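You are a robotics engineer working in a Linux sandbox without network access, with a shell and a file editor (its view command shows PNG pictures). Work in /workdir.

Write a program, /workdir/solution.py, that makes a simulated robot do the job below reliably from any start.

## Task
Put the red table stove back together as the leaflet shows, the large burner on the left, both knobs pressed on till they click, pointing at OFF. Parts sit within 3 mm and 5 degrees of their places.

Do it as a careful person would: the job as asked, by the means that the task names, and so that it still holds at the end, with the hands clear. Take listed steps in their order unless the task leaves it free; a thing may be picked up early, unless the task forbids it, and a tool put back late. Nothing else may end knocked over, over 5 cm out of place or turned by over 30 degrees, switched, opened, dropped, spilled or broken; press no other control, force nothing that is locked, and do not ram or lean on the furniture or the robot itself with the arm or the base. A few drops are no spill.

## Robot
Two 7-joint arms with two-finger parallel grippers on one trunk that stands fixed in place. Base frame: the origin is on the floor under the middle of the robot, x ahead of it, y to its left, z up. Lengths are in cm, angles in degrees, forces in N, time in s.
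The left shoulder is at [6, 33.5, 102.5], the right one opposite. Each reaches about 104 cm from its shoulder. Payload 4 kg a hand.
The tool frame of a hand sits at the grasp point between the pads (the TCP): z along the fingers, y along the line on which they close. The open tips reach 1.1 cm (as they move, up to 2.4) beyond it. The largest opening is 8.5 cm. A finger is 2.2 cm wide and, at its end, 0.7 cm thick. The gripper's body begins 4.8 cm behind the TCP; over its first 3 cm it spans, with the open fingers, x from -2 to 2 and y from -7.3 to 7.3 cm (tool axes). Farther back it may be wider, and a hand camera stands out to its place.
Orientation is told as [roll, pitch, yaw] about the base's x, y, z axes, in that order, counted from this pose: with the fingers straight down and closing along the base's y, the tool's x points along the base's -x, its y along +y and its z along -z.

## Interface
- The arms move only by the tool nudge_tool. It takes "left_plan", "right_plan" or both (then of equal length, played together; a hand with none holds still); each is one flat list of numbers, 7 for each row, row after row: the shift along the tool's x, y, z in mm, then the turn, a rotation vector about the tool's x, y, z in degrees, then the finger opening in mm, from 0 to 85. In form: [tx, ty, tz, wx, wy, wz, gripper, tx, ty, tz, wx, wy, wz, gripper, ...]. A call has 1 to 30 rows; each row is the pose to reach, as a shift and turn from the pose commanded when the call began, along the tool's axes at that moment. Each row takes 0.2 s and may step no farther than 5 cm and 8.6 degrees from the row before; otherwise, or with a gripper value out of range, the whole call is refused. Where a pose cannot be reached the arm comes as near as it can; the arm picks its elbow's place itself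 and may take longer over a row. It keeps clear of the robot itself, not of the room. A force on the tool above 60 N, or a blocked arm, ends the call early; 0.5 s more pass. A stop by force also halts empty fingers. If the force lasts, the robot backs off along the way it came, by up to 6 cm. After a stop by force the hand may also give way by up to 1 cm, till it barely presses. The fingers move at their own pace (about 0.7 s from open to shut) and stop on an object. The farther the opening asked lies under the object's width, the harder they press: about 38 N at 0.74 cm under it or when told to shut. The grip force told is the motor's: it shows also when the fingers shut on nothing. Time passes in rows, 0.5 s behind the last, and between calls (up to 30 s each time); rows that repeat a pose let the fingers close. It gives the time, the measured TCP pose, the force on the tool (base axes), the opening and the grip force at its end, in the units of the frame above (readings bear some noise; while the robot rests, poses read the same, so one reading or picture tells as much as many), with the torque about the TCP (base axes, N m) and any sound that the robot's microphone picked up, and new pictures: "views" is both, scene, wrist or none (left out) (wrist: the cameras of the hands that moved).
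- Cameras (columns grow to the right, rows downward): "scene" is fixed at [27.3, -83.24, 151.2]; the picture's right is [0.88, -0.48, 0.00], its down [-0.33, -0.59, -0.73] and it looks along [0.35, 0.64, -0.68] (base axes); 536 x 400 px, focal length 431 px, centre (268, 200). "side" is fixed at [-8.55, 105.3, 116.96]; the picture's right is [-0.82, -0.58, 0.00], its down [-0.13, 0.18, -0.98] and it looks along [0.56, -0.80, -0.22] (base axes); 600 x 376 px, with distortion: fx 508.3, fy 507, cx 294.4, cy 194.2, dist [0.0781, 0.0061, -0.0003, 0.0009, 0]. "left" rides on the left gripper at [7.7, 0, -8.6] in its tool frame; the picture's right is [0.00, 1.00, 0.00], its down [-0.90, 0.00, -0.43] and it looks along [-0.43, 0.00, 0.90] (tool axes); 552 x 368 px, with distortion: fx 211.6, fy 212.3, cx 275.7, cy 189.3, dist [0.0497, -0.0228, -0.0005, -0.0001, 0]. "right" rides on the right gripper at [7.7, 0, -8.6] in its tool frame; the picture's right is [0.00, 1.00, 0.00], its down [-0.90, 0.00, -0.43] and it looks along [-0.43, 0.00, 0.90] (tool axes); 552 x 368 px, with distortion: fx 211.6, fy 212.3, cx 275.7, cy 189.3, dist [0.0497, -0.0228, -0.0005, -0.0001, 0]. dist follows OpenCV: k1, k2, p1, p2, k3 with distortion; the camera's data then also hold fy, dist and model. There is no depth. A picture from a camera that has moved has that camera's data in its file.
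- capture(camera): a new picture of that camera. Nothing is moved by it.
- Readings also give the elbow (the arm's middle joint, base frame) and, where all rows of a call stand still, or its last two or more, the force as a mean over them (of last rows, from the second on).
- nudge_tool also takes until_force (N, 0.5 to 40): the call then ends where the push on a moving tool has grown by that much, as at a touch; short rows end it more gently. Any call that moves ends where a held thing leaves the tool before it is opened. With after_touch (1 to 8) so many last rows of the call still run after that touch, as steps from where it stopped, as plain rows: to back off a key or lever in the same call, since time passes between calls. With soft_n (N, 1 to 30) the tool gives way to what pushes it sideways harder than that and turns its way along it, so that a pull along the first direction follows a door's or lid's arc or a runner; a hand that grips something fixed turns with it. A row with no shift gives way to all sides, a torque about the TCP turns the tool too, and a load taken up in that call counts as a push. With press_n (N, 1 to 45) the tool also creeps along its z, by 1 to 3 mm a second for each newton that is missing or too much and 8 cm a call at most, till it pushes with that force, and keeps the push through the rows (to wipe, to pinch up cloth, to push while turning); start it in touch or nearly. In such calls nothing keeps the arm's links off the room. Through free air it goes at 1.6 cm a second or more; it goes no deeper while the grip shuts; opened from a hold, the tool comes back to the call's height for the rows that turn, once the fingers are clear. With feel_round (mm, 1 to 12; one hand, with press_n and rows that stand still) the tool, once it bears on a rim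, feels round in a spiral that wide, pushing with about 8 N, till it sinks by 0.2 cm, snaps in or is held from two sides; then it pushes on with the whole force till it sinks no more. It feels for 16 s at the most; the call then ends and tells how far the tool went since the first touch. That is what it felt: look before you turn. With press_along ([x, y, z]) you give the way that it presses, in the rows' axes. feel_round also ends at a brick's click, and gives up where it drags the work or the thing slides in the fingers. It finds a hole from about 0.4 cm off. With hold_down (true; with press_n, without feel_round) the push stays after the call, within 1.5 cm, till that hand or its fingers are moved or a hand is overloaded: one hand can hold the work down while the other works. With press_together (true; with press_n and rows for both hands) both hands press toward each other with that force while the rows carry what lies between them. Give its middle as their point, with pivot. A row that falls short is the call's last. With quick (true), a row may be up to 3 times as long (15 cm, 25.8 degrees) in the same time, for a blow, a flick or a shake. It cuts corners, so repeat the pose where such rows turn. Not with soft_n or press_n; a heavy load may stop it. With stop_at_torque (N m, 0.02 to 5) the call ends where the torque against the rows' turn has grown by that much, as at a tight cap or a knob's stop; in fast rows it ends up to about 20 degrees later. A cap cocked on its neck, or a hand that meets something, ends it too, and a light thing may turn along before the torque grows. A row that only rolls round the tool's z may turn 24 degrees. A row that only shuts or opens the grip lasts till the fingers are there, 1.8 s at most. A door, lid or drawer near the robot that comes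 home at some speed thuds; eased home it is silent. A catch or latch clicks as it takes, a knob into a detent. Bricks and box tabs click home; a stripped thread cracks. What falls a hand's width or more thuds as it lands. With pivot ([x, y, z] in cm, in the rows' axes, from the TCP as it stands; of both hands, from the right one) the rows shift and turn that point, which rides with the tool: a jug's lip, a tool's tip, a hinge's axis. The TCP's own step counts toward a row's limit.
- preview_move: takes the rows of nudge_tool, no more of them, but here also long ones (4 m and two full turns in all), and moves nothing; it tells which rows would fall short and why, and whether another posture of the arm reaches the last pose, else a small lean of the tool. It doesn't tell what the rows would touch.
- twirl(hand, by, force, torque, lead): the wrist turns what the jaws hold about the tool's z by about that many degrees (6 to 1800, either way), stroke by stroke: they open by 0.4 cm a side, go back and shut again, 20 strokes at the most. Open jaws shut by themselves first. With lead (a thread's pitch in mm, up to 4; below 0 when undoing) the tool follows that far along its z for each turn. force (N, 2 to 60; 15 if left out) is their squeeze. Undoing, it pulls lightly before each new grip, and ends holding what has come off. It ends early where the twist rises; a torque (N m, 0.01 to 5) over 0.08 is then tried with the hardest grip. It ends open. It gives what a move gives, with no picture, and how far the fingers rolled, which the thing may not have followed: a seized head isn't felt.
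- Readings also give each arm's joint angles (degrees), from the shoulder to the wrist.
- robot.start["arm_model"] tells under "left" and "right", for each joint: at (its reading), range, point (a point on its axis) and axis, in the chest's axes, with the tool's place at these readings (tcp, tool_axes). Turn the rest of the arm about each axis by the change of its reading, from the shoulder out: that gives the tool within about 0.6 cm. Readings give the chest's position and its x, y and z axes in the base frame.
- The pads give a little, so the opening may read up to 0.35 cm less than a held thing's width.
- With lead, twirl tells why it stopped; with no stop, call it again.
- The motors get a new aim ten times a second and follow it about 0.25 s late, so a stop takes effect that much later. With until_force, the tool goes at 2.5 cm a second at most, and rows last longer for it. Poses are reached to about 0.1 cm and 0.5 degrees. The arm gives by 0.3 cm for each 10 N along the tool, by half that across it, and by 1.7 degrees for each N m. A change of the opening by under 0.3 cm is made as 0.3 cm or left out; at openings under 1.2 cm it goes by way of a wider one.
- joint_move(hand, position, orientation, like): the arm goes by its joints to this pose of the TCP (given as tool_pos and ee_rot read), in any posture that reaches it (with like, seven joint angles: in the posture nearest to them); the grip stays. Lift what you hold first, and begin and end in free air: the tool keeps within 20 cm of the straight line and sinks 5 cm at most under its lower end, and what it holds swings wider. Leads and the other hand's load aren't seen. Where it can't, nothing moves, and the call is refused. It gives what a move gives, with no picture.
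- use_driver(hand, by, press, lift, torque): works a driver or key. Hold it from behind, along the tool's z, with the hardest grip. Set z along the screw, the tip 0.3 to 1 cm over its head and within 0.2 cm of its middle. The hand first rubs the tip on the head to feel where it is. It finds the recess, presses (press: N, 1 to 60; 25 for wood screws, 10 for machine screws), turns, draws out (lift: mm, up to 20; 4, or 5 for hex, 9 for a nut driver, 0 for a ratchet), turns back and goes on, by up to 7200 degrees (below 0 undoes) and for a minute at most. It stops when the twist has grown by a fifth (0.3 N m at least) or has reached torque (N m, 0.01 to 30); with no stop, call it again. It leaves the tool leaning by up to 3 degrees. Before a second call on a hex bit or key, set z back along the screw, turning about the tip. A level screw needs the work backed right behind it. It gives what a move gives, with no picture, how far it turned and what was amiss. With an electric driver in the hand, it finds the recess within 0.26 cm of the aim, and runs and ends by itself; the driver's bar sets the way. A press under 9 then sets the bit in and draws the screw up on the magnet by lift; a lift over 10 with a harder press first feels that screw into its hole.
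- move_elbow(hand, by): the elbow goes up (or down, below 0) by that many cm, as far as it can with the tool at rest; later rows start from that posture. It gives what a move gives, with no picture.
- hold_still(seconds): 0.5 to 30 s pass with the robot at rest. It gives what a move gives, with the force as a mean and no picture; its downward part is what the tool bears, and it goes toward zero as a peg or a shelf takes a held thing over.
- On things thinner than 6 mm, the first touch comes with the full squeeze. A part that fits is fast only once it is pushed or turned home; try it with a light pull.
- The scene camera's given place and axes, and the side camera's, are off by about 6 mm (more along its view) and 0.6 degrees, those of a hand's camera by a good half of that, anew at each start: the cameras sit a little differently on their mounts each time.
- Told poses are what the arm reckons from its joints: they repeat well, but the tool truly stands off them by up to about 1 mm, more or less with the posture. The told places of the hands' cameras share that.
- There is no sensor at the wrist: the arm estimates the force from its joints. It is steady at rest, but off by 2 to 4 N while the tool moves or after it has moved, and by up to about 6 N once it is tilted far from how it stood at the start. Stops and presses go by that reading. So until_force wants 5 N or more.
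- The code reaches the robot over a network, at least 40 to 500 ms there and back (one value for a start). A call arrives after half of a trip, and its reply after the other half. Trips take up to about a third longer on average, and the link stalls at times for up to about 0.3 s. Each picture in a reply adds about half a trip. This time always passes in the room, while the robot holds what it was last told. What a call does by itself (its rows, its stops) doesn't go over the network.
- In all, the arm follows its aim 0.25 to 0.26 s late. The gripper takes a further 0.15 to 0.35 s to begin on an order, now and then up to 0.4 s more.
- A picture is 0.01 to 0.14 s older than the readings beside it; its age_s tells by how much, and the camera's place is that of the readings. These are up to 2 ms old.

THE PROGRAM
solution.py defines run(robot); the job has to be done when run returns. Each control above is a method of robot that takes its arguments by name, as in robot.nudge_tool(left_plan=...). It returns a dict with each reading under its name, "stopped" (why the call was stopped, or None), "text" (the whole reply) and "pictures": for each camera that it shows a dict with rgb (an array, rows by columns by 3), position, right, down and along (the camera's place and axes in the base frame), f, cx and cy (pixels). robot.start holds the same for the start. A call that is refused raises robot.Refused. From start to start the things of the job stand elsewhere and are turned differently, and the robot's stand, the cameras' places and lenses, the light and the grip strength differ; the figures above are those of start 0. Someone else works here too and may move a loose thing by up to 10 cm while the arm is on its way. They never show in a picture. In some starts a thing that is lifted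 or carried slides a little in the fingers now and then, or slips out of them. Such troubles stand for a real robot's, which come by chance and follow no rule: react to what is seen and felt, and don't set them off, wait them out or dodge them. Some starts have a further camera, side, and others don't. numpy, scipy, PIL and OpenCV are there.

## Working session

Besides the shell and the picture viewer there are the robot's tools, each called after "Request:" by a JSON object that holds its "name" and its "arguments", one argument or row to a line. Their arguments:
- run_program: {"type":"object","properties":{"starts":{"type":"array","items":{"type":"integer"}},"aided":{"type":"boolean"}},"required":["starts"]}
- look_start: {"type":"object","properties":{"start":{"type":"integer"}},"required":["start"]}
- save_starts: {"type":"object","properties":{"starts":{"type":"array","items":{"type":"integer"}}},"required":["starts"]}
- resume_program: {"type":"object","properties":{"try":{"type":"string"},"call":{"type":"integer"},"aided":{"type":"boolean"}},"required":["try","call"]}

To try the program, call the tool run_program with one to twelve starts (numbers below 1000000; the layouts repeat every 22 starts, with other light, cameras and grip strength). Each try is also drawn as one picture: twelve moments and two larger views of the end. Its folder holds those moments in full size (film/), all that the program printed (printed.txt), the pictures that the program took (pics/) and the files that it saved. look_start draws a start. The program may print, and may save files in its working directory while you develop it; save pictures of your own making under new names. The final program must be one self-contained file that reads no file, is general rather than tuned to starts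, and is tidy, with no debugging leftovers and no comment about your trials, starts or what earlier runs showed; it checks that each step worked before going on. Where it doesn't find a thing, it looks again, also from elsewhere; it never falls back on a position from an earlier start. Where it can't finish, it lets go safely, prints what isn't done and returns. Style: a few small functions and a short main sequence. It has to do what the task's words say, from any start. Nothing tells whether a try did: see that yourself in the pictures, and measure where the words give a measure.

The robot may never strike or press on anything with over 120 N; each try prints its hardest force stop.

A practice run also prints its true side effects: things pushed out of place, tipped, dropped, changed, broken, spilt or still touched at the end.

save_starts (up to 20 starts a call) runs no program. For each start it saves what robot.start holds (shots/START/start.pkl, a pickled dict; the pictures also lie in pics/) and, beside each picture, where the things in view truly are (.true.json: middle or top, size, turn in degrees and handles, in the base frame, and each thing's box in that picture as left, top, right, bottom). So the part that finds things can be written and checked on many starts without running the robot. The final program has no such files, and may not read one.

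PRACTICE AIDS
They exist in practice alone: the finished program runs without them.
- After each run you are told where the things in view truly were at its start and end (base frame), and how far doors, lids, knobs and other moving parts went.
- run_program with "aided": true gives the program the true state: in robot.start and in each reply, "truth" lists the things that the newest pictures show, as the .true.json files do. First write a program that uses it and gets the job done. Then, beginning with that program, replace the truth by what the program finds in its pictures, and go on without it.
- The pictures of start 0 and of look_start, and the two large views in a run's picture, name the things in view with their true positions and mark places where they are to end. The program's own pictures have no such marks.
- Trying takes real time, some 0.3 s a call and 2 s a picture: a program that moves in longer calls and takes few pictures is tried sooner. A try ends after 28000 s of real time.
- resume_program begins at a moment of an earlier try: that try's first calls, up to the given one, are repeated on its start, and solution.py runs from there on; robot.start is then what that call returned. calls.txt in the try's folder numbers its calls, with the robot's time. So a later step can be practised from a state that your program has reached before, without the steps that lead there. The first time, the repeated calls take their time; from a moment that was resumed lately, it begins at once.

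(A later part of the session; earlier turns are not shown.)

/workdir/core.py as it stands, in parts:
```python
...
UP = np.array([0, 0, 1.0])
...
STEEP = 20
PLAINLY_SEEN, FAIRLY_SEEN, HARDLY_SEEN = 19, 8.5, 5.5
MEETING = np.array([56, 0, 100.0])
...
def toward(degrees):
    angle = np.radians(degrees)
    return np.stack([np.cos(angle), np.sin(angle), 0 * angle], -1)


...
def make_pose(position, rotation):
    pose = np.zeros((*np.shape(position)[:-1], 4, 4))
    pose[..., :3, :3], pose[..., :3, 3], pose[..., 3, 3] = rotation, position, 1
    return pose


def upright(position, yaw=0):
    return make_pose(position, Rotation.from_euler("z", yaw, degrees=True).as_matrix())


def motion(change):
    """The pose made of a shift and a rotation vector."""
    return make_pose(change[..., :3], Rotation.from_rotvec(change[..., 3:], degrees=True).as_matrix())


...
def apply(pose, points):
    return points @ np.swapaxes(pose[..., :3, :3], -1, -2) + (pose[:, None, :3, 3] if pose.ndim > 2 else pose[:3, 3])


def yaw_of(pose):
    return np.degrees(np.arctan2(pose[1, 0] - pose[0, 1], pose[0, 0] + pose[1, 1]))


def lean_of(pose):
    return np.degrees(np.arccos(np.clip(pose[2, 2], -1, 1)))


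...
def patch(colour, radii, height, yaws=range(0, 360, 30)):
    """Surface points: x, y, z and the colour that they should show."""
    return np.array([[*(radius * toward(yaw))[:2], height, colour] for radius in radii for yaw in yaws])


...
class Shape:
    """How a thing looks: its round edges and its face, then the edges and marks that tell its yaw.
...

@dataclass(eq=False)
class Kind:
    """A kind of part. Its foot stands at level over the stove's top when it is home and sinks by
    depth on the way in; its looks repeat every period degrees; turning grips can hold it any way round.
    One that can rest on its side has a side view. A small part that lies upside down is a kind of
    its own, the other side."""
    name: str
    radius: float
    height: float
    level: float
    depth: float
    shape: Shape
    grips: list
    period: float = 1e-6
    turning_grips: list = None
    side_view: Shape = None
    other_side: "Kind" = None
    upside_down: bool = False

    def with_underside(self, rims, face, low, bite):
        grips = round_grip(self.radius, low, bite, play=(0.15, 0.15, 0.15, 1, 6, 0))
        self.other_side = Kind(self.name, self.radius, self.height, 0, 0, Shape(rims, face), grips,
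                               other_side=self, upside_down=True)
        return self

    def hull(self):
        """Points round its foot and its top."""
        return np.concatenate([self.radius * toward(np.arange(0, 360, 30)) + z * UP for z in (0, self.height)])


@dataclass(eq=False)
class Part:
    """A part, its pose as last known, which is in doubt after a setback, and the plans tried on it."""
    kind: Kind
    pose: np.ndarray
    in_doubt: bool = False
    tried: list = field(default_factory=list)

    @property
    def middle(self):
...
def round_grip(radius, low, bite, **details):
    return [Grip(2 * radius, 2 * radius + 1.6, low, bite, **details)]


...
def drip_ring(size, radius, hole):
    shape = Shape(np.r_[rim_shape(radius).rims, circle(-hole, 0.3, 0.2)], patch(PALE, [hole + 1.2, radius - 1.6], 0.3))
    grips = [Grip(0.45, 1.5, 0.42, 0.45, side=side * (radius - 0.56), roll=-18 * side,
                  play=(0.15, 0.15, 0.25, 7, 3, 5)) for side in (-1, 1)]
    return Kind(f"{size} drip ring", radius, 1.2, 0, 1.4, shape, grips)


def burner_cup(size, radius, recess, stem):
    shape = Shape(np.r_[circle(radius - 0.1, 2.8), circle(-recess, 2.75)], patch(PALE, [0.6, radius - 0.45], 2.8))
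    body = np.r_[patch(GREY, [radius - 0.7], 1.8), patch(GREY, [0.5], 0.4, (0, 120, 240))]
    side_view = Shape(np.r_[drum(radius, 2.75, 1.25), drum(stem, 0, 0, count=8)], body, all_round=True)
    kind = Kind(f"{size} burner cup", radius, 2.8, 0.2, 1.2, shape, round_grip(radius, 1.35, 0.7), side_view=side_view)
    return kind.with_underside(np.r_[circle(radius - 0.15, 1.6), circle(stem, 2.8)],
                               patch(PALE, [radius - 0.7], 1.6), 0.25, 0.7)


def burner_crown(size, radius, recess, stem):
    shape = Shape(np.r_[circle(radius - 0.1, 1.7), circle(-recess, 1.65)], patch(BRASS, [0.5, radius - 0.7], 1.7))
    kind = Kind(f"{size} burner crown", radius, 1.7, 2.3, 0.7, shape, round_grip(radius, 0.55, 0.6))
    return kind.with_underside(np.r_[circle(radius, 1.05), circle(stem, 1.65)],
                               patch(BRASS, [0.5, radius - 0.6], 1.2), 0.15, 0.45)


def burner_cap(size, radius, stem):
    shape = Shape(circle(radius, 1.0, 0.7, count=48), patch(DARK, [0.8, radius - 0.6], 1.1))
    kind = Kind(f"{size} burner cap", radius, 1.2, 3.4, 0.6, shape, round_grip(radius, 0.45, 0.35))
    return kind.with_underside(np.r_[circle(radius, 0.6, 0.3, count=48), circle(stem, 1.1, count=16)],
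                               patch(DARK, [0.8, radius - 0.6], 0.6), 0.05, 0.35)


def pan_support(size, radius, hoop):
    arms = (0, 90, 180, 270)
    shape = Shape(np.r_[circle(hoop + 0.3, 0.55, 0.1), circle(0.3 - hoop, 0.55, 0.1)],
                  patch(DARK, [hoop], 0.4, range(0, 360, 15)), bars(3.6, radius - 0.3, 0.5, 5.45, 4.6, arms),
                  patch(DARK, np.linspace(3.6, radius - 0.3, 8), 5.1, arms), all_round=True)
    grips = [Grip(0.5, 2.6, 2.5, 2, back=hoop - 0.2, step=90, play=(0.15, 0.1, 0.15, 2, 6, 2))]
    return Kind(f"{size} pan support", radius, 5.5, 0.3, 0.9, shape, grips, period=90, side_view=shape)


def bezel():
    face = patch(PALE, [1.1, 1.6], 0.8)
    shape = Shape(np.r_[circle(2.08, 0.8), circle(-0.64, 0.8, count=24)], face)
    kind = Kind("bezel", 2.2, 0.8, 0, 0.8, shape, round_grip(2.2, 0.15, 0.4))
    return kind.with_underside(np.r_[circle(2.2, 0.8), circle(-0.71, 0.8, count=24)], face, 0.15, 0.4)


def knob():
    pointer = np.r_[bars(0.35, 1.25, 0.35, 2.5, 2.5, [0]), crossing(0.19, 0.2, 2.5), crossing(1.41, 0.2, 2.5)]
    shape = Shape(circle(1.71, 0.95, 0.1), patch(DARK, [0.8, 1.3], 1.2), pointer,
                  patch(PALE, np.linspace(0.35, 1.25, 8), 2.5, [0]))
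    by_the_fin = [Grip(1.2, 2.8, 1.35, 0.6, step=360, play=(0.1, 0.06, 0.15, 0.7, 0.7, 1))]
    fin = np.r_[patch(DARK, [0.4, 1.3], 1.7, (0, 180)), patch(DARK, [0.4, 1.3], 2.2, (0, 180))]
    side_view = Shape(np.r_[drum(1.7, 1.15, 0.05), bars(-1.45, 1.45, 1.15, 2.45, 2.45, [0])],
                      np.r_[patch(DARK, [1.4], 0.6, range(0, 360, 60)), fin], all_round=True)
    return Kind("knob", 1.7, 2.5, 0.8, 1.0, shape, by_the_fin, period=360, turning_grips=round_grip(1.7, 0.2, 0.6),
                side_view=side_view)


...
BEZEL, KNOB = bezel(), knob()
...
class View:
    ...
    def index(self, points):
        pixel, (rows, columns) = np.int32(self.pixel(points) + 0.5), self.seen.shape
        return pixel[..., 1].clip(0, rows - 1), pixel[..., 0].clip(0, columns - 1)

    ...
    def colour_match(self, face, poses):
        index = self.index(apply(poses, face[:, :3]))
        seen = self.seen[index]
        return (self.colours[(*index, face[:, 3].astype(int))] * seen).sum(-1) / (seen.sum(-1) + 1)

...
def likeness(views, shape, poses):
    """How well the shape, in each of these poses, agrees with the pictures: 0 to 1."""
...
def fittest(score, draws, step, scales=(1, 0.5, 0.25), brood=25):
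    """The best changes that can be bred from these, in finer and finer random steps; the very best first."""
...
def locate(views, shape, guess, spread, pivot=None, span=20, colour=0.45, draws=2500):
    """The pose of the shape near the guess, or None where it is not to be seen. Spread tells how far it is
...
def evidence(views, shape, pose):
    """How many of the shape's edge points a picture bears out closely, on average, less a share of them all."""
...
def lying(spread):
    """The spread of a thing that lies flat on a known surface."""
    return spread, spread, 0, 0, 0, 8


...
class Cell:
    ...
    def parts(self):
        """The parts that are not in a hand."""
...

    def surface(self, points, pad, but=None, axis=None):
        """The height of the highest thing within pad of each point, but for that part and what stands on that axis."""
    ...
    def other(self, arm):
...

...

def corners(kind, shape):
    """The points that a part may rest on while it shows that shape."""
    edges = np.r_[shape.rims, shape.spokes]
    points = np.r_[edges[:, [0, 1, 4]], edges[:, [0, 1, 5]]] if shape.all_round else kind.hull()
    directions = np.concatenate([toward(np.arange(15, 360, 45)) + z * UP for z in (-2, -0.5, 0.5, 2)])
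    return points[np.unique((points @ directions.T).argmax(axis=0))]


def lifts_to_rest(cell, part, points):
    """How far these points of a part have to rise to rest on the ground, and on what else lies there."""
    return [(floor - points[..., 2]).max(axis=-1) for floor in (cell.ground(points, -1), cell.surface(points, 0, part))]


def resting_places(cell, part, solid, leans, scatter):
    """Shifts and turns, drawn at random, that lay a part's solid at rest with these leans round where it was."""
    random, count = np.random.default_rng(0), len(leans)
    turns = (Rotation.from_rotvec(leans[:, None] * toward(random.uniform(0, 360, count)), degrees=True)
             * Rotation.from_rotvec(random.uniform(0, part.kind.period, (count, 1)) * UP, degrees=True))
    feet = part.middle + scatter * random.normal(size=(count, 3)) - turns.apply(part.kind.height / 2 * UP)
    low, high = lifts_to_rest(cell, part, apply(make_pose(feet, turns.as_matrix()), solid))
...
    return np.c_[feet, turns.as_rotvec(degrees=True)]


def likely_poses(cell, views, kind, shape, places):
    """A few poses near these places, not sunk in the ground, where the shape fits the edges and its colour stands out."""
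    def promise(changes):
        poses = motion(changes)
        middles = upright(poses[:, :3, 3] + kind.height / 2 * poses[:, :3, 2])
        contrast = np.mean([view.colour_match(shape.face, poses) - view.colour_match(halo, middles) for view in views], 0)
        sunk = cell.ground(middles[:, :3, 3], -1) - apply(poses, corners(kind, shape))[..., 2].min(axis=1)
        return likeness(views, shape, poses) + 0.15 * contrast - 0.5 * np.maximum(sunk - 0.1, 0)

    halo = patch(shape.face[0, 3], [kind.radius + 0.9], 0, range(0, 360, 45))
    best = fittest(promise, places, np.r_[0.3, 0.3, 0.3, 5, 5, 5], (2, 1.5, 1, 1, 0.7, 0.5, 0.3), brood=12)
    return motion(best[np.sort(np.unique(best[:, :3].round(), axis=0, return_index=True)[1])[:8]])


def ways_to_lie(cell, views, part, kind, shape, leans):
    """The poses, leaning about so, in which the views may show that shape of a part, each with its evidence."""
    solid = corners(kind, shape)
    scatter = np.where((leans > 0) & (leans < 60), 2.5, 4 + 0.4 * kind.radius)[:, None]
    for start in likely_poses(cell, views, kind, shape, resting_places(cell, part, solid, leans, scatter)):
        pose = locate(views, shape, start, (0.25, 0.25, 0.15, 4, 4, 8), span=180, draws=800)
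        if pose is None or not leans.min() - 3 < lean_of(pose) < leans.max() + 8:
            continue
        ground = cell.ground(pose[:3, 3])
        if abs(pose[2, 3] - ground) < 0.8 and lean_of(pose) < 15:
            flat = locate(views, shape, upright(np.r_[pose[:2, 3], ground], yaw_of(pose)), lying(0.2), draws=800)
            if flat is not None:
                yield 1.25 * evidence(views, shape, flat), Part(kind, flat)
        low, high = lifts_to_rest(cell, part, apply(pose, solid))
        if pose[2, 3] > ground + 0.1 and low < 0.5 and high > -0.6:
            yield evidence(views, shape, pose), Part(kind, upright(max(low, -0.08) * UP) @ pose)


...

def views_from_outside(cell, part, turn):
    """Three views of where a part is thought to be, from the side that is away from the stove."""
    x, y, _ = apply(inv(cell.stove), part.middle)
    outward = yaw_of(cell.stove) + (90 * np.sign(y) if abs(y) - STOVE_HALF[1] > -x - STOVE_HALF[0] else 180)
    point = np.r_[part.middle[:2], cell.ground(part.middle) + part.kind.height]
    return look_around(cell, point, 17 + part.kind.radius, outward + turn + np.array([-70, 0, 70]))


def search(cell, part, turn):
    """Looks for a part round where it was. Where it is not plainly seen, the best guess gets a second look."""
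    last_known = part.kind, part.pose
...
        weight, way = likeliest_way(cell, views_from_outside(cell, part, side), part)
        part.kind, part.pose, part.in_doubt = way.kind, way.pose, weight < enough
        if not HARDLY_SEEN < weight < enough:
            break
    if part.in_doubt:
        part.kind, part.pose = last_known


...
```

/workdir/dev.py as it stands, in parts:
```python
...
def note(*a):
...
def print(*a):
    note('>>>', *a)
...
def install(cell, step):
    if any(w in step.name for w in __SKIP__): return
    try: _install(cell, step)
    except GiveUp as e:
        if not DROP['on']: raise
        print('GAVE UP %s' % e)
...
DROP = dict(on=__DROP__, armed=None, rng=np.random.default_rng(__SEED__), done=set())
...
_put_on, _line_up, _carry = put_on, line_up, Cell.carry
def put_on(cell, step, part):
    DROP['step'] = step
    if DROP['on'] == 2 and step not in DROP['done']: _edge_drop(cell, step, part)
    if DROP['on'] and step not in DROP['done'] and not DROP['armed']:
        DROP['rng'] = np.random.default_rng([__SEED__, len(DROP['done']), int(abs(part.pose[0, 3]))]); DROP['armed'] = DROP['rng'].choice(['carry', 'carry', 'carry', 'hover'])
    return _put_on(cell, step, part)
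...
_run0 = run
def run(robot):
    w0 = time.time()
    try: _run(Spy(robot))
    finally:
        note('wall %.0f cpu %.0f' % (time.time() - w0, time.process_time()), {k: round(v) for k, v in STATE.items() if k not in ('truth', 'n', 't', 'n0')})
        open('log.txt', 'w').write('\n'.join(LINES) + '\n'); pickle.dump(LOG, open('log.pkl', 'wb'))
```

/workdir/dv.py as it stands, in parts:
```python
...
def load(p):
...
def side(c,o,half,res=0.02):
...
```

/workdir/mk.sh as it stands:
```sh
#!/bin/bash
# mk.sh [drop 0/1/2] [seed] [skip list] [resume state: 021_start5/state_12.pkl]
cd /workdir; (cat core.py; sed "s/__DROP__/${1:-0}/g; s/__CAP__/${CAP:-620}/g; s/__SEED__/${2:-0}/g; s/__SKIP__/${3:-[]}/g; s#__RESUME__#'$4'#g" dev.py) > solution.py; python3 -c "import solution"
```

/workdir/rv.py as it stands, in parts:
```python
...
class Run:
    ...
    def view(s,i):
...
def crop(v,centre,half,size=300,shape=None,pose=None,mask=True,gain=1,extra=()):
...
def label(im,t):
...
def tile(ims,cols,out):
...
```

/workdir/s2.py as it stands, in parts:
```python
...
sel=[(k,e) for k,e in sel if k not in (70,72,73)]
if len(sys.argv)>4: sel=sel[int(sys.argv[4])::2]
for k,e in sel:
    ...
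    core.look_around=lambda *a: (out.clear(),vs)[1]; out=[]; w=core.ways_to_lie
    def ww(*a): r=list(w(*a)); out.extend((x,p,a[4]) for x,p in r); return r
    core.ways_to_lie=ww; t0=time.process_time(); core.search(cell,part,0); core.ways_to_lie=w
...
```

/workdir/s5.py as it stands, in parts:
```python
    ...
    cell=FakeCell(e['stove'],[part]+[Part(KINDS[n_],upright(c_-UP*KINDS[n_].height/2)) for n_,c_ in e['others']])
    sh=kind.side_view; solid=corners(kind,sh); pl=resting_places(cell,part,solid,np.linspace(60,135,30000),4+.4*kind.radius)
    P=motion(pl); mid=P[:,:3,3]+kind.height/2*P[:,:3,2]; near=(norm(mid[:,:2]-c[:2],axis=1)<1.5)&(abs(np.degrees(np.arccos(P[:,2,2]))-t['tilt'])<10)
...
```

```bash
cat /tmp/bash_jobs.1000/84e3a4069082/stdout
```

```text
2 L crown 0 mv 1 ok 45U0* 11D11* 24s	10 S drip ring 0 mv 1 ok 57U0* 20U13 14s
12 S pan support 43 mv 2 ok 54S43* 12s	20 L pan support 41 mv 0 ok 55S40* 10s
31 L drip ring 34 mv 3 ok 39U34* 15U43 11s	35 L cup 0 mv 3 ok 43U0* 17D12* 31s
37 S cup 0 mv 3 ok 40U0* 15D19* 32s	43 L crown 0 mv 3 ok 49U0* 12D4* 37s
47 bezel 0 mv 4 ok 35U0* 15D16* 30s	54 L crown 0 mv 3 ok 47U0* 14D3* 36s
56 L crown 0 mv 3 BAD NONE 5D23* 32s	58 L crown 0 mv 4 BAD 155 [-0.06 -0.09 -0.2 ] 12D25* 64s
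63 L cap 0 mv 4 ok 35U0* 29D1* 34s	66 bezel 0 mv 3 ok 38U0* 39U0 36s
69 knob 0 mv 11 ok 30U0* 5U65 13s	78 L crown 0 mv 3 ok 48U0* 17D6* 35s
82 bezel 0 mv 3 ok 37U0* 28U0 37s	89 bezel 0 mv 3 ok 37U0* 9D16* 33s
91 L drip ring 0 mv 9 ok 45U0* 12U6 19s	93 S drip ring 0 mv 6 ok 53U0* 22U11 23s
95 L pan support 4 mv 17 ok 49S4* 16s	99 knob 0 mv 0 ok 39U0* 11s
101 L cap 0 mv 6 ok 34U0* 26D2* 28s	21 of 23
0 L cup 180 mv 7 ok 34D0* 13U17 25s	4 S cap 180 mv 2 ok 45D0* 16U0* 21s
14 S crown 180 mv 4 ok 50D0* 16U16* 25s	16 bezel 180 mv 7 ok 47D0* 12U8* 22s
22 L cup 180 mv 8 ok 48D0* 10U22 23s	24 S crown 180 mv 5 ok 57D0* 17U31 24s
26 S cap 180 mv 3 ok 43D0* 16U0* 20s	28 bezel 180 mv 9 ok 42D0* 18D8 21s
38 L crown 180 mv 6 ok 41D0* 10D23 33s	44 L cap 180 mv 1 ok 44D0* 13U0 32s
53 L crown 180 mv 5 ok 48D0* 13D14 36s	62 L cap 180 mv 3 ok 39D0* 10U0* 32s
67 bezel 180 mv 7 ok 44D0* 16D0 33s	79 L cap 180 mv 5 ok 45D0* 14U0* 33s
83 bezel 180 mv 5 ok 40D0* 14U8 33s	15 of 15
9 L drip ring 4 mv 1 ok 52U5* 14s	11 L pan support 7 mv 1 ok 64S7* 11s
19 S drip ring 14 mv 0 ok 53U15* 15U23 12s	21 S pan support 9 mv 1 ok 57S9* 11s
32 L pan support 37 mv 1 ok 55S37* 10s	36 S cup 42 mv 1 BAD 180 [ 0.28 -1.22 -0.2 ] 14D5* 20D0 33s
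41 L cup 0 mv 3 ok 54U0* 15D16 34s	45 L cap 0 mv 3 ok 37U0* 29D2* 30s
48 bezel 0 mv 10 ok 25U0* 12D18* 29s	55 L crown 0 mv 3 BAD NONE 7D21* 58s
57 L crown 0 mv 3 BAD NONE 31s	59 L crown 0 mv 3 BAD 20 [ 0.2 -0.02 -0.04] 19U20* 7D23* 32s
64 L cap 0 mv 3 BAD NONE 24U4* 21D4* 28s	68 bezel 0 mv 3 ok 38U0* 11D17* 33s
76 L cup 0 mv 3 ok 49U0* 35s	80 L cap 0 mv 3 ok 35U0* 28D4* 31s
84 bezel 0 mv 3 ok 34U0* 14D16* 32s	90 bezel 0 mv 9 ok 31U0* 8D0* 31s
92 L drip ring 0 mv 4 ok 47U0* 21s	94 L drip ring 0 mv 4 ok 50U0* 14U20 21s
96 L pan support 4 mv 4 ok 62S4* 19s	100 knob 0 mv 3 ok 40U0* 12s
102 L cup 0 mv 9 ok 45U0* 32s	18 of 23
1 S cup 180 mv 5 ok 34D0* 20U0* 24s	5 bezel 180 mv 11 ok 43D0* 14U6* 18s
15 L cap 180 mv 5 ok 42D0* 15U0* 20s	17 bezel 180 mv 5 ok 41D0* 17U13* 20s
23 L crown 180 mv 4 ok 45D0* 14U37 22s	25 L cap 180 mv 0 ok 43D0* 18D0 21s
27 bezel 180 mv 4 ok 48D0* 16U10* 21s	33 L cup 180 mv 8 ok 51D0* 34s
42 L crown 180 mv 6 ok 47D0* 9U21* 36s	46 bezel 180 mv 4 ok 40D0* 13U8* 33s
60 L cap 180 mv 1 ok 42D0* 9U0* 33s	65 bezel 180 mv 9 ok 44D0* 14U9* 32s
77 L crown 180 mv 5 ok 47D0* 11U22* 34s	81 bezel 180 mv 5 ok 43D0* 12U13* 33s
88 L cup 180 mv 8 ok 34D0* 33s	15 of 15
```

```bash
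cd /workdir && python3 - <<'E'
from rv import *
D=pickle.load(open('tmp/ds.pkl','rb')); ims=[]
for k in (55,56,59,64,36,6):
    e=D[k]; R=Run(e['run']); t=e['true']; c=np.array(t['centre']); print(k,e['run'],c,e['stove'][:3,3],e['last'][:3,3],[(n,x) for n,x in e['others'] if norm((x-c)[:2])<6])
    for i in e['views']: ims.append(label(crop(R.view(i),c,7,170),f"{k}"))
tile(ims,9,'tmp/a.png')
E
```

```text
55 022_start305 [76.7  0.5 82.2] [ 74. -10.  80.] [78.87  2.93 76.  ] []
56 022_start305 [77.   0.2 82.2] [ 74. -10.  80.] [76.82  3.63 76.  ] []
59 022_start305 [77.   0.6 82.2] [ 74. -10.  80.] [76.77  3.71 76.  ] []
64 022_start305 [76.6  0.5 83.1] [ 74. -10.  80.] [74.61  2.65 76.  ] [('large burner crown', array([76.6,  0.4, 82.2]))]
36 020_start304 [ 64.8 -37.3  75.6] [ 74. -15.  80.] [ 65.01 -36.42  81.11] []
6 018_start0 [ 70.9 -31.8  76.1] [73.93 -9.88 80.01] [ 70.96 -32.23  81.11] []
```

View /workdir/tmp/a.png

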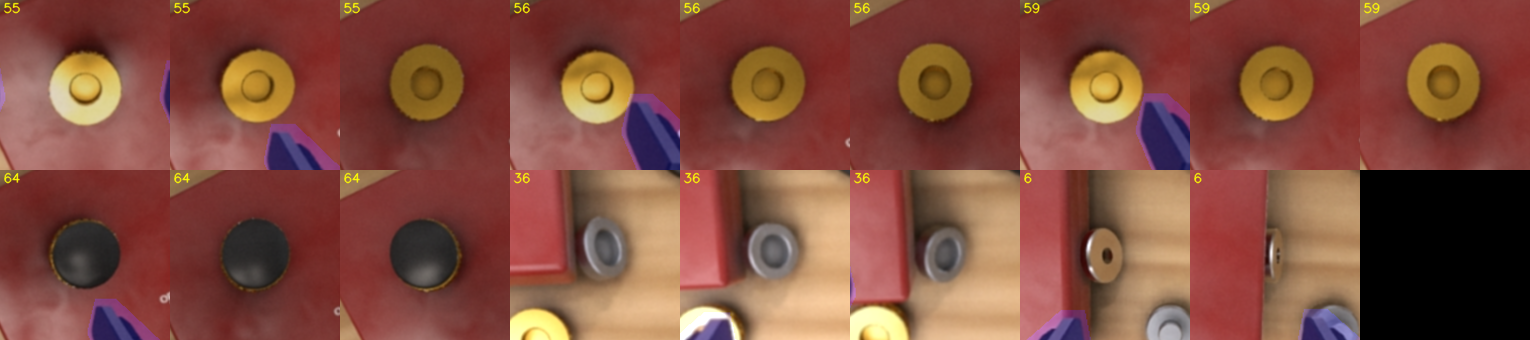

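```bash
cd /workdir && python3 - <<'E'
s=open('core.py').read()
def rep(a,b,n=1):
    global s
    assert s.count(a)==n,(a,s.count(a)); s=s.replace(a,b)
a=s.index('@dataclass(eq=False)\nclass Kind'); b=s.index('@dataclass(eq=False)\nclass Part')
s=s[:a]+'''@dataclass(eq=False)
class Kind:
    """A kind of part. Its profile lists the radius and height of the circles that it may rest on. Its foot
    stands at level over the stove's top when it is home and sinks by depth on the way in. Its looks repeat
    every period degrees; turning grips can hold it any way round. One that can lie on its side has a side view.
    A small part that lies upside down is a kind of its own, the other side."""
    name: str
    radius: float
    profile: list
    level: float
    depth: float
    shape: Shape
    grips: list
    period: float = 1e-6
    turning_grips: list = None
    side_view: Shape = None
    other_side: "Kind" = None
    upside_down: bool = False

    @property
    def height(self):
        return self.profile[-1][1]

    def with_underside(self, rims, face, low, bite):
        profile = [(radius, self.height - z) for radius, z in reversed(self.profile)]
        grips = round_grip(self.radius, low, bite, play=(0.15, 0.15, 0.15, 1, 6, 0))
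        self.other_side = Kind(self.name, self.radius, profile, 0, 0, Shape(rims, face), grips,
                               other_side=self, upside_down=True)
        return self

    def hull(self):
        """Points round its foot and its top, which enclose it."""
        return np.concatenate([self.radius * toward(np.arange(0, 360, 30)) + z * UP for z in (0, self.height)])

    def bearing_points(self):
        return np.concatenate([radius * toward(np.arange(0, 360, 36)) + z * UP for radius, z in self.profile])


'''+s[b:]
rep('''Kind(f"{size} drip ring", radius, 1.2, 0,''','''Kind(f"{size} drip ring", radius, [(radius - 0.8, 0), (radius, 1.2)], 0,''')
rep('''    kind = Kind(f"{size} burner cup", radius, 2.8, 0.2, 1.2, shape, round_grip(radius, 1.35, 0.7), side_view=side_view)
''','''    kind = Kind(f"{size} burner cup", radius, [(stem, 0), (radius, 1.2), (radius, 2.8)], 0.2, 1.2, shape,
                round_grip(radius, 1.35, 0.7), side_view=side_view)
''')
rep('''radius, 1.7, 2.3, 0.7, shape, round_grip(radius, 0.55, 0.6))''','''radius, [(stem, 0), (radius, 0.7), (radius, 1.7)], 2.3, 0.7, shape,
                round_grip(radius, 0.55, 0.6))''')
rep('''radius, 1.2, 3.4, 0.6, shape, round_grip(radius, 0.45, 0.35))''','''radius, [(stem, 0), (radius, 0.7), (radius - 0.2, 1.2)], 3.4, 0.6, shape,
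                round_grip(radius, 0.45, 0.35))''')
rep('''radius, 5.5, 0.3, 0.9, shape, grips, period=90, side_view=shape)''','''radius, [(hoop + 0.3, 0), (0.72 * radius, 5.5)], 0.3, 0.9, shape, grips,
                period=90, side_view=shape)''')
rep('''Kind("bezel", 2.2, 0.8, 0,''','''Kind("bezel", 2.2, [(2.2, 0), (2.1, 0.8)], 0,''')
rep('''    return Kind("knob", 1.7, 2.5, 0.8, 1.0, shape, by_the_fin, period=360, turning_grips=round_grip(1.7, 0.2, 0.6),
                side_view=side_view)''','''    return Kind("knob", 1.7, [(1.7, 0), (1.7, 1.2), (0.6, 2.5)], 0.8, 1.0, shape, by_the_fin, period=360,
                turning_grips=round_grip(1.7, 0.2, 0.6), side_view=side_view)''')
a=s.index('def corners('); b=s.index('def lifts_to_rest')
s=s[:a]+s[b:]
rep("apply(poses, corners(kind, shape))","apply(poses, kind.bearing_points())")
rep("    solid = corners(kind, shape)\n","    solid = kind.bearing_points()\n")
rep("= 19, 8.5, 5.5","= 24, 8.5, 5.5")
open('core.py','w').write(s)
E
sed -i 's/corners(kind,sh)/kind.bearing_points()/' s5.py
sed -i "s/^if len(sys.argv)>4/if os.environ.get('K'): sel=[(k,e) for k,e in sel if k in eval(os.environ['K'])]\nif len(sys.argv)>4/" s2.py
export OMP_NUM_THREADS=1 OPENBLAS_NUM_THREADS=1; (for i in 0 1; do K="(55,56,59,36,7,18,29,49,85,86,3,61,13,52,87,98,31,32)" V=1 python3 s2.py ring,cup,crown,cap,support,bezel,knob 0 180 $i > tmp/o$i 2>&1 & done; wait); cat tmp/o0 tmp/o1 | sed 's/ true//; s/large/L/; s/small/S/; s/  */ /g' | paste - - | cut -c1-150
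```

```text
3 L cap 156 mv 6 ok 33D22* 30U24* 19s	13 L cup 69 mv 0 ok 12S71* 9U76 58s
29 knob 90 mv 3 ok 12S96* 11U49 31s	32 L pan support 37 mv 1 ok 56S37* 11s
49 knob 90 mv 4 BAD 107 [ 0.34 -0.12 -0.11] 14S107* 11S121 46s	55 L crown 0 mv 3 ok 38U2* 5D21* 29s
59 L crown 0 mv 3 ok 37U4* 8D20* 25s	85 knob 128 mv 4 ok 13S130* 48s
87 L cup 87 mv 1 BAD 98 [0.12 0.27 0.17] 12D82* 12S89* 89s	7 of 9
7 knob 128 mv 5 ok 11S134* 9S58 32s	18 knob 106 mv 4 BAD NONE 6S82* 29s
31 L drip ring 34 mv 3 ok 40U34* 11s	36 S cup 42 mv 1 ok 21U48* 20D0 87s
52 L cup 68 mv 1 BAD 110 [0.06 1.2 0.49] 10S70* 12S110 85s	56 L crown 0 mv 3 ok 37U2* 5D23* 32s
61 L cap 90 mv 3 BAD NONE 6U66* 5D83* 58s	86 knob 128 mv 4 BAD 59 [-0.24 -1.19 0.85] 6S122* 10S59 48s
98 L pan support 91 mv 15 BAD NONE 33s	4 of 9
```

```bash
cd /workdir && python3 - <<'E'
s=open('core.py').read()
def rep(a,b,n=1):
    global s
    assert s.count(a)==n,(a,s.count(a)); s=s.replace(a,b)
a=s.index('def lifts_to_rest'); b=s.index('def views_from_outside')
s=s[:a]+'''def lifts_to_rest(cell, part, points):
    """How far these points of a part have to rise to rest on the ground, and on what else lies there."""
    return [(floor - points[..., 2]).max(axis=-1) for floor in (cell.ground(points, -1), cell.surface(points, 0, part))]


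def resting_places(cell, part, kind, leans, scatter):
    """Shifts and turns, drawn at random, that lay a part at rest with these leans round where it is thought to be."""
    random, count = np.random.default_rng(0), len(leans)
    turns = (Rotation.from_rotvec(leans[:, None] * toward(random.uniform(0, 360, count)), degrees=True)
             * Rotation.from_rotvec(random.uniform(0, kind.period, (count, 1)) * UP, degrees=True))
    scatter = np.where((leans > 0) & (leans < 60), scatter / 2, scatter)[:, None]
    feet = part.middle + scatter * random.normal(size=(count, 3)) - turns.apply(kind.height / 2 * UP)
    low, high = lifts_to_rest(cell, part, apply(make_pose(feet, turns.as_matrix()), kind.bearing_points()))
    feet[:, 2] += low + (high - low) * random.uniform(-0.6, 1, count).clip(0)
    return np.c_[feet, turns.as_rotvec(degrees=True)]


def likely_poses(cell, views, kind, shape, places):
    """A few poses near these places, not sunk in the ground, where the shape fits the edges and its colour stands out."""
    def promise(changes):
        poses = motion(changes)
        middles = upright(poses[:, :3, 3] + kind.height / 2 * poses[:, :3, 2])
        contrast = np.mean([view.colour_match(shape.face, poses) - view.colour_match(halo, middles) for view in views], 0)
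        sunk = cell.ground(middles[:, :3, 3], -1) - apply(poses, kind.bearing_points())[..., 2].min(axis=1)
        return likeness(views, shape, poses) + 0.15 * contrast - 0.5 * np.maximum(sunk - 0.1, 0)

    halo = patch(shape.face[0, 3], [kind.radius + 0.9], 0, range(0, 360, 45))
    best = fittest(promise, places, np.r_[0.3, 0.3, 0.3, 5, 5, 5], (2, 1.5, 1, 1, 0.7, 0.5, 0.3), brood=12)
    return motion(best[np.sort(np.unique(best[:, :3].round(), axis=0, return_index=True)[1])[:8]])


def ways_to_lie(cell, views, part, kind, toppled, scatter):
    """The poses, face up or toppled, in which the views may show a part of that kind, each with its evidence."""
    shape, least, most = (kind.side_view, 65, 135) if toppled else (kind.shape, -55, 80)
    places = resting_places(cell, part, kind, np.linspace(least, most, 30000).clip(0), scatter)
    for start in likely_poses(cell, views, kind, shape, places):
        pose = locate(views, shape, start, (0.25, 0.25, 0.15, 4, 4, 8), span=180, draws=800)
        if pose is None or not least - 3 < lean_of(pose) < most + 5:
            continue
        ground = cell.ground(pose[:3, 3])
        if abs(pose[2, 3] - ground) < 0.8 and lean_of(pose) < 15:
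            flat = locate(views, shape, upright(np.r_[pose[:2, 3], ground], yaw_of(pose)), lying(0.2), draws=800)
            if flat is not None:
                yield 1.25 * evidence(views, shape, flat), Part(kind, flat)
        low, high = lifts_to_rest(cell, part, apply(pose, kind.bearing_points()))
        if pose[2, 3] > ground + 0.1 and low < 0.5 and high > -0.6:
            weight = evidence(views, shape, pose) + toppled * max(0, evidence(views, kind.shape, pose)) / 2
            yield weight, Part(kind, upright(max(low, -0.08) * UP) @ pose)


def likeliest_way(cell, views, part, scatter):
    """How the views most likely show a part near where it is thought to be, and the evidence for it."""
    others = [other for other in cell.parts()
              if other is not part and (other in cell.loose or other.kind.name == part.kind.name)]
    best = 0, part
    for toppled, kind in product((False, True), filter(None, (part.kind, part.kind.other_side))):
        if not toppled or (kind.side_view and best[0] < PLAINLY_SEEN):
            for weight, way in ways_to_lie(cell, views, part, kind, toppled, scatter):
                if weight > best[0] and all(norm(way.middle - other.middle) > 1.3 for other in others):
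                    best = weight, way
    return best


'''+s[b:]
rep('''    for enough, side in ((PLAINLY_SEEN, turn), (FAIRLY_SEEN, 15 - turn / 2)):
        weight, way = likeliest_way(cell, views_from_outside(cell, part, side), part)
''','''    for enough, side, scatter in ((PLAINLY_SEEN, turn, 4 + 0.4 * part.kind.radius), (FAIRLY_SEEN, 15 - turn / 2, 1.2)):
        weight, way = likeliest_way(cell, views_from_outside(cell, part, side), part, scatter)
''')
open('core.py','w').write(s)
E
sed -i 's/(x,p,a\[4\])/(x,p,a[3].side_view if a[4] else a[3].shape)/' s2.py
export OMP_NUM_THREADS=1 OPENBLAS_NUM_THREADS=1; (for i in 0 1; do K="(36,7,18,29,49,85,86,3,61,13,52,87,98,51,75,50)" V=1 python3 s2.py ring,cup,crown,cap,support,bezel,knob 0 180 $i > tmp/o$i 2>&1 & done; wait); cat tmp/o0 tmp/o1 | sed 's/ true//; s/large/L/; s/small/S/; s/  */ /g' | paste - - | cut -c1-150
```

```text
3 L cap 156 mv 6 ok 33D22* 30U24* 18s	13 L cup 69 mv 0 ok 19U68* 9S99 57s
29 knob 90 mv 3 ok 11S88* 30s	49 knob 90 mv 4 ok 15S94* 9S133 40s
51 L cup 68 mv 1 ok 18S70* 12S111 82s	61 L cap 90 mv 3 BAD NONE 6U66* 6D65* 52s
85 knob 128 mv 4 ok 15S129* 49s	87 L cup 87 mv 1 ok 17S90* 13D81* 89s
7 of 8	7 knob 128 mv 5 ok 10S128* 31s
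18 knob 106 mv 4 ok 10S106* 30s	36 S cup 42 mv 1 BAD 180 [ 0.25 -1.23 -0.2 ] 14D22* 23D0 91s
50 knob 90 mv 14 ok 9S84* 47s	52 L cup 68 mv 1 ok 18S70* 11S110 90s
75 L cup 75 mv 1 ok 20S76* 5D78* 87s	86 knob 128 mv 4 BAD 63 [-0.12 -1.2 0.81] 10S126* 12S63 50s
98 L pan support 91 mv 15 ok 45S91* 33s	6 of 8
```

```bash
cd /workdir
python3 - <<'E'
s=open('dev.py').read()
s=s.replace("def run(robot):\n    w0 = time.time()\n","def run(robot):\n    w0 = time.time()\n    import os; note('cwd', os.getcwd())\n    if DROP['on'] == 9:\n        n = int(os.getcwd().rstrip('/').split('start')[-1]) if 'start' in os.getcwd() else 0\n        DROP['on'], DROP['only'] = (2, ('ring', 'cup', 'crown', 'cap', 'support', 'bezel', 'knob')[n % 10 % 7]) if n >= 1000 else (0, '')\n")
s=s.replace("if DROP['on'] == 2 and step not in DROP['done']: _edge_drop","if DROP.get('only', '') not in step.kind.name: return _put_on(cell, step, part)\n    if DROP['on'] == 2 and step not in DROP['done']: _edge_drop")
s=s.replace("    if any(w in step.name for w in __SKIP__): return\n","    if any(w in step.name for w in __SKIP__): return\n    if DROP.get('only') and DROP['only'] not in step.kind.name and not (DROP['only'] == 'knob' and step.kind is BEZEL) and not (DROP['only'] in ('crown', 'cap') and 'cup' in step.name) and not (DROP['only'] == 'cap' and 'crown' in step.name) and not (DROP['only'] == 'support' and 'ring' in step.name): return\n")
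open('dev.py','w').write(s)
E
ls -la runs/023_start302/ | head -20; cat runs/023_start302/calls.txt | head -3; grep -n cwd runs/0*/printed.txt | head -2
```

```text
total 3476
drwxr-xr-x  4 agent agent    4096 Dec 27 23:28 .
drwxr-xr-x 56 agent agent    4096 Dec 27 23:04 ..
-rw-r--r--  1 agent agent    8366 Jan  1  1970 calls.txt
drwxr-xr-x  2 agent agent    4096 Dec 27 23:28 film
-rw-r--r--  1 agent agent 1594179 Jan  1  1970 film.png
-rw-r--r--  1 agent agent   15653 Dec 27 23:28 live.txt
-rw-r--r--  1 agent agent 1178124 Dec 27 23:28 log.pkl
-rw-r--r--  1 agent agent   15653 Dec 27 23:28 log.txt
drwxr-xr-x  2 agent agent   12288 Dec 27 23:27 pics
-rw-r--r--  1 agent agent      29 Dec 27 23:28 printed.txt
-rw-r--r--  1 agent agent   78780 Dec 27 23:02 solution.py
-rw-r--r--  1 agent agent   42230 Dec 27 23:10 state_117.pkl
-rw-r--r--  1 agent agent   42247 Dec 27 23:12 state_141.pkl
-rw-r--r--  1 agent agent   42245 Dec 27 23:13 state_163.pkl
-rw-r--r--  1 agent agent   42262 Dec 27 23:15 state_186.pkl
-rw-r--r--  1 agent agent   42277 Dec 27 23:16 state_210.pkl
-rw-r--r--  1 agent agent   42288 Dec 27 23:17 state_233.pkl
-rw-r--r--  1 agent agent   42308 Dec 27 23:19 state_257.pkl
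-rw-r--r--  1 agent agent   42328 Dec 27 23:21 state_280.pkl
1 9.1 s joint_move
2 17.2 s joint_move
3 17.6 s capture
```

```bash
cd /workdir && CAP=560 ./mk.sh 9 3
```

```text
(no output)
```

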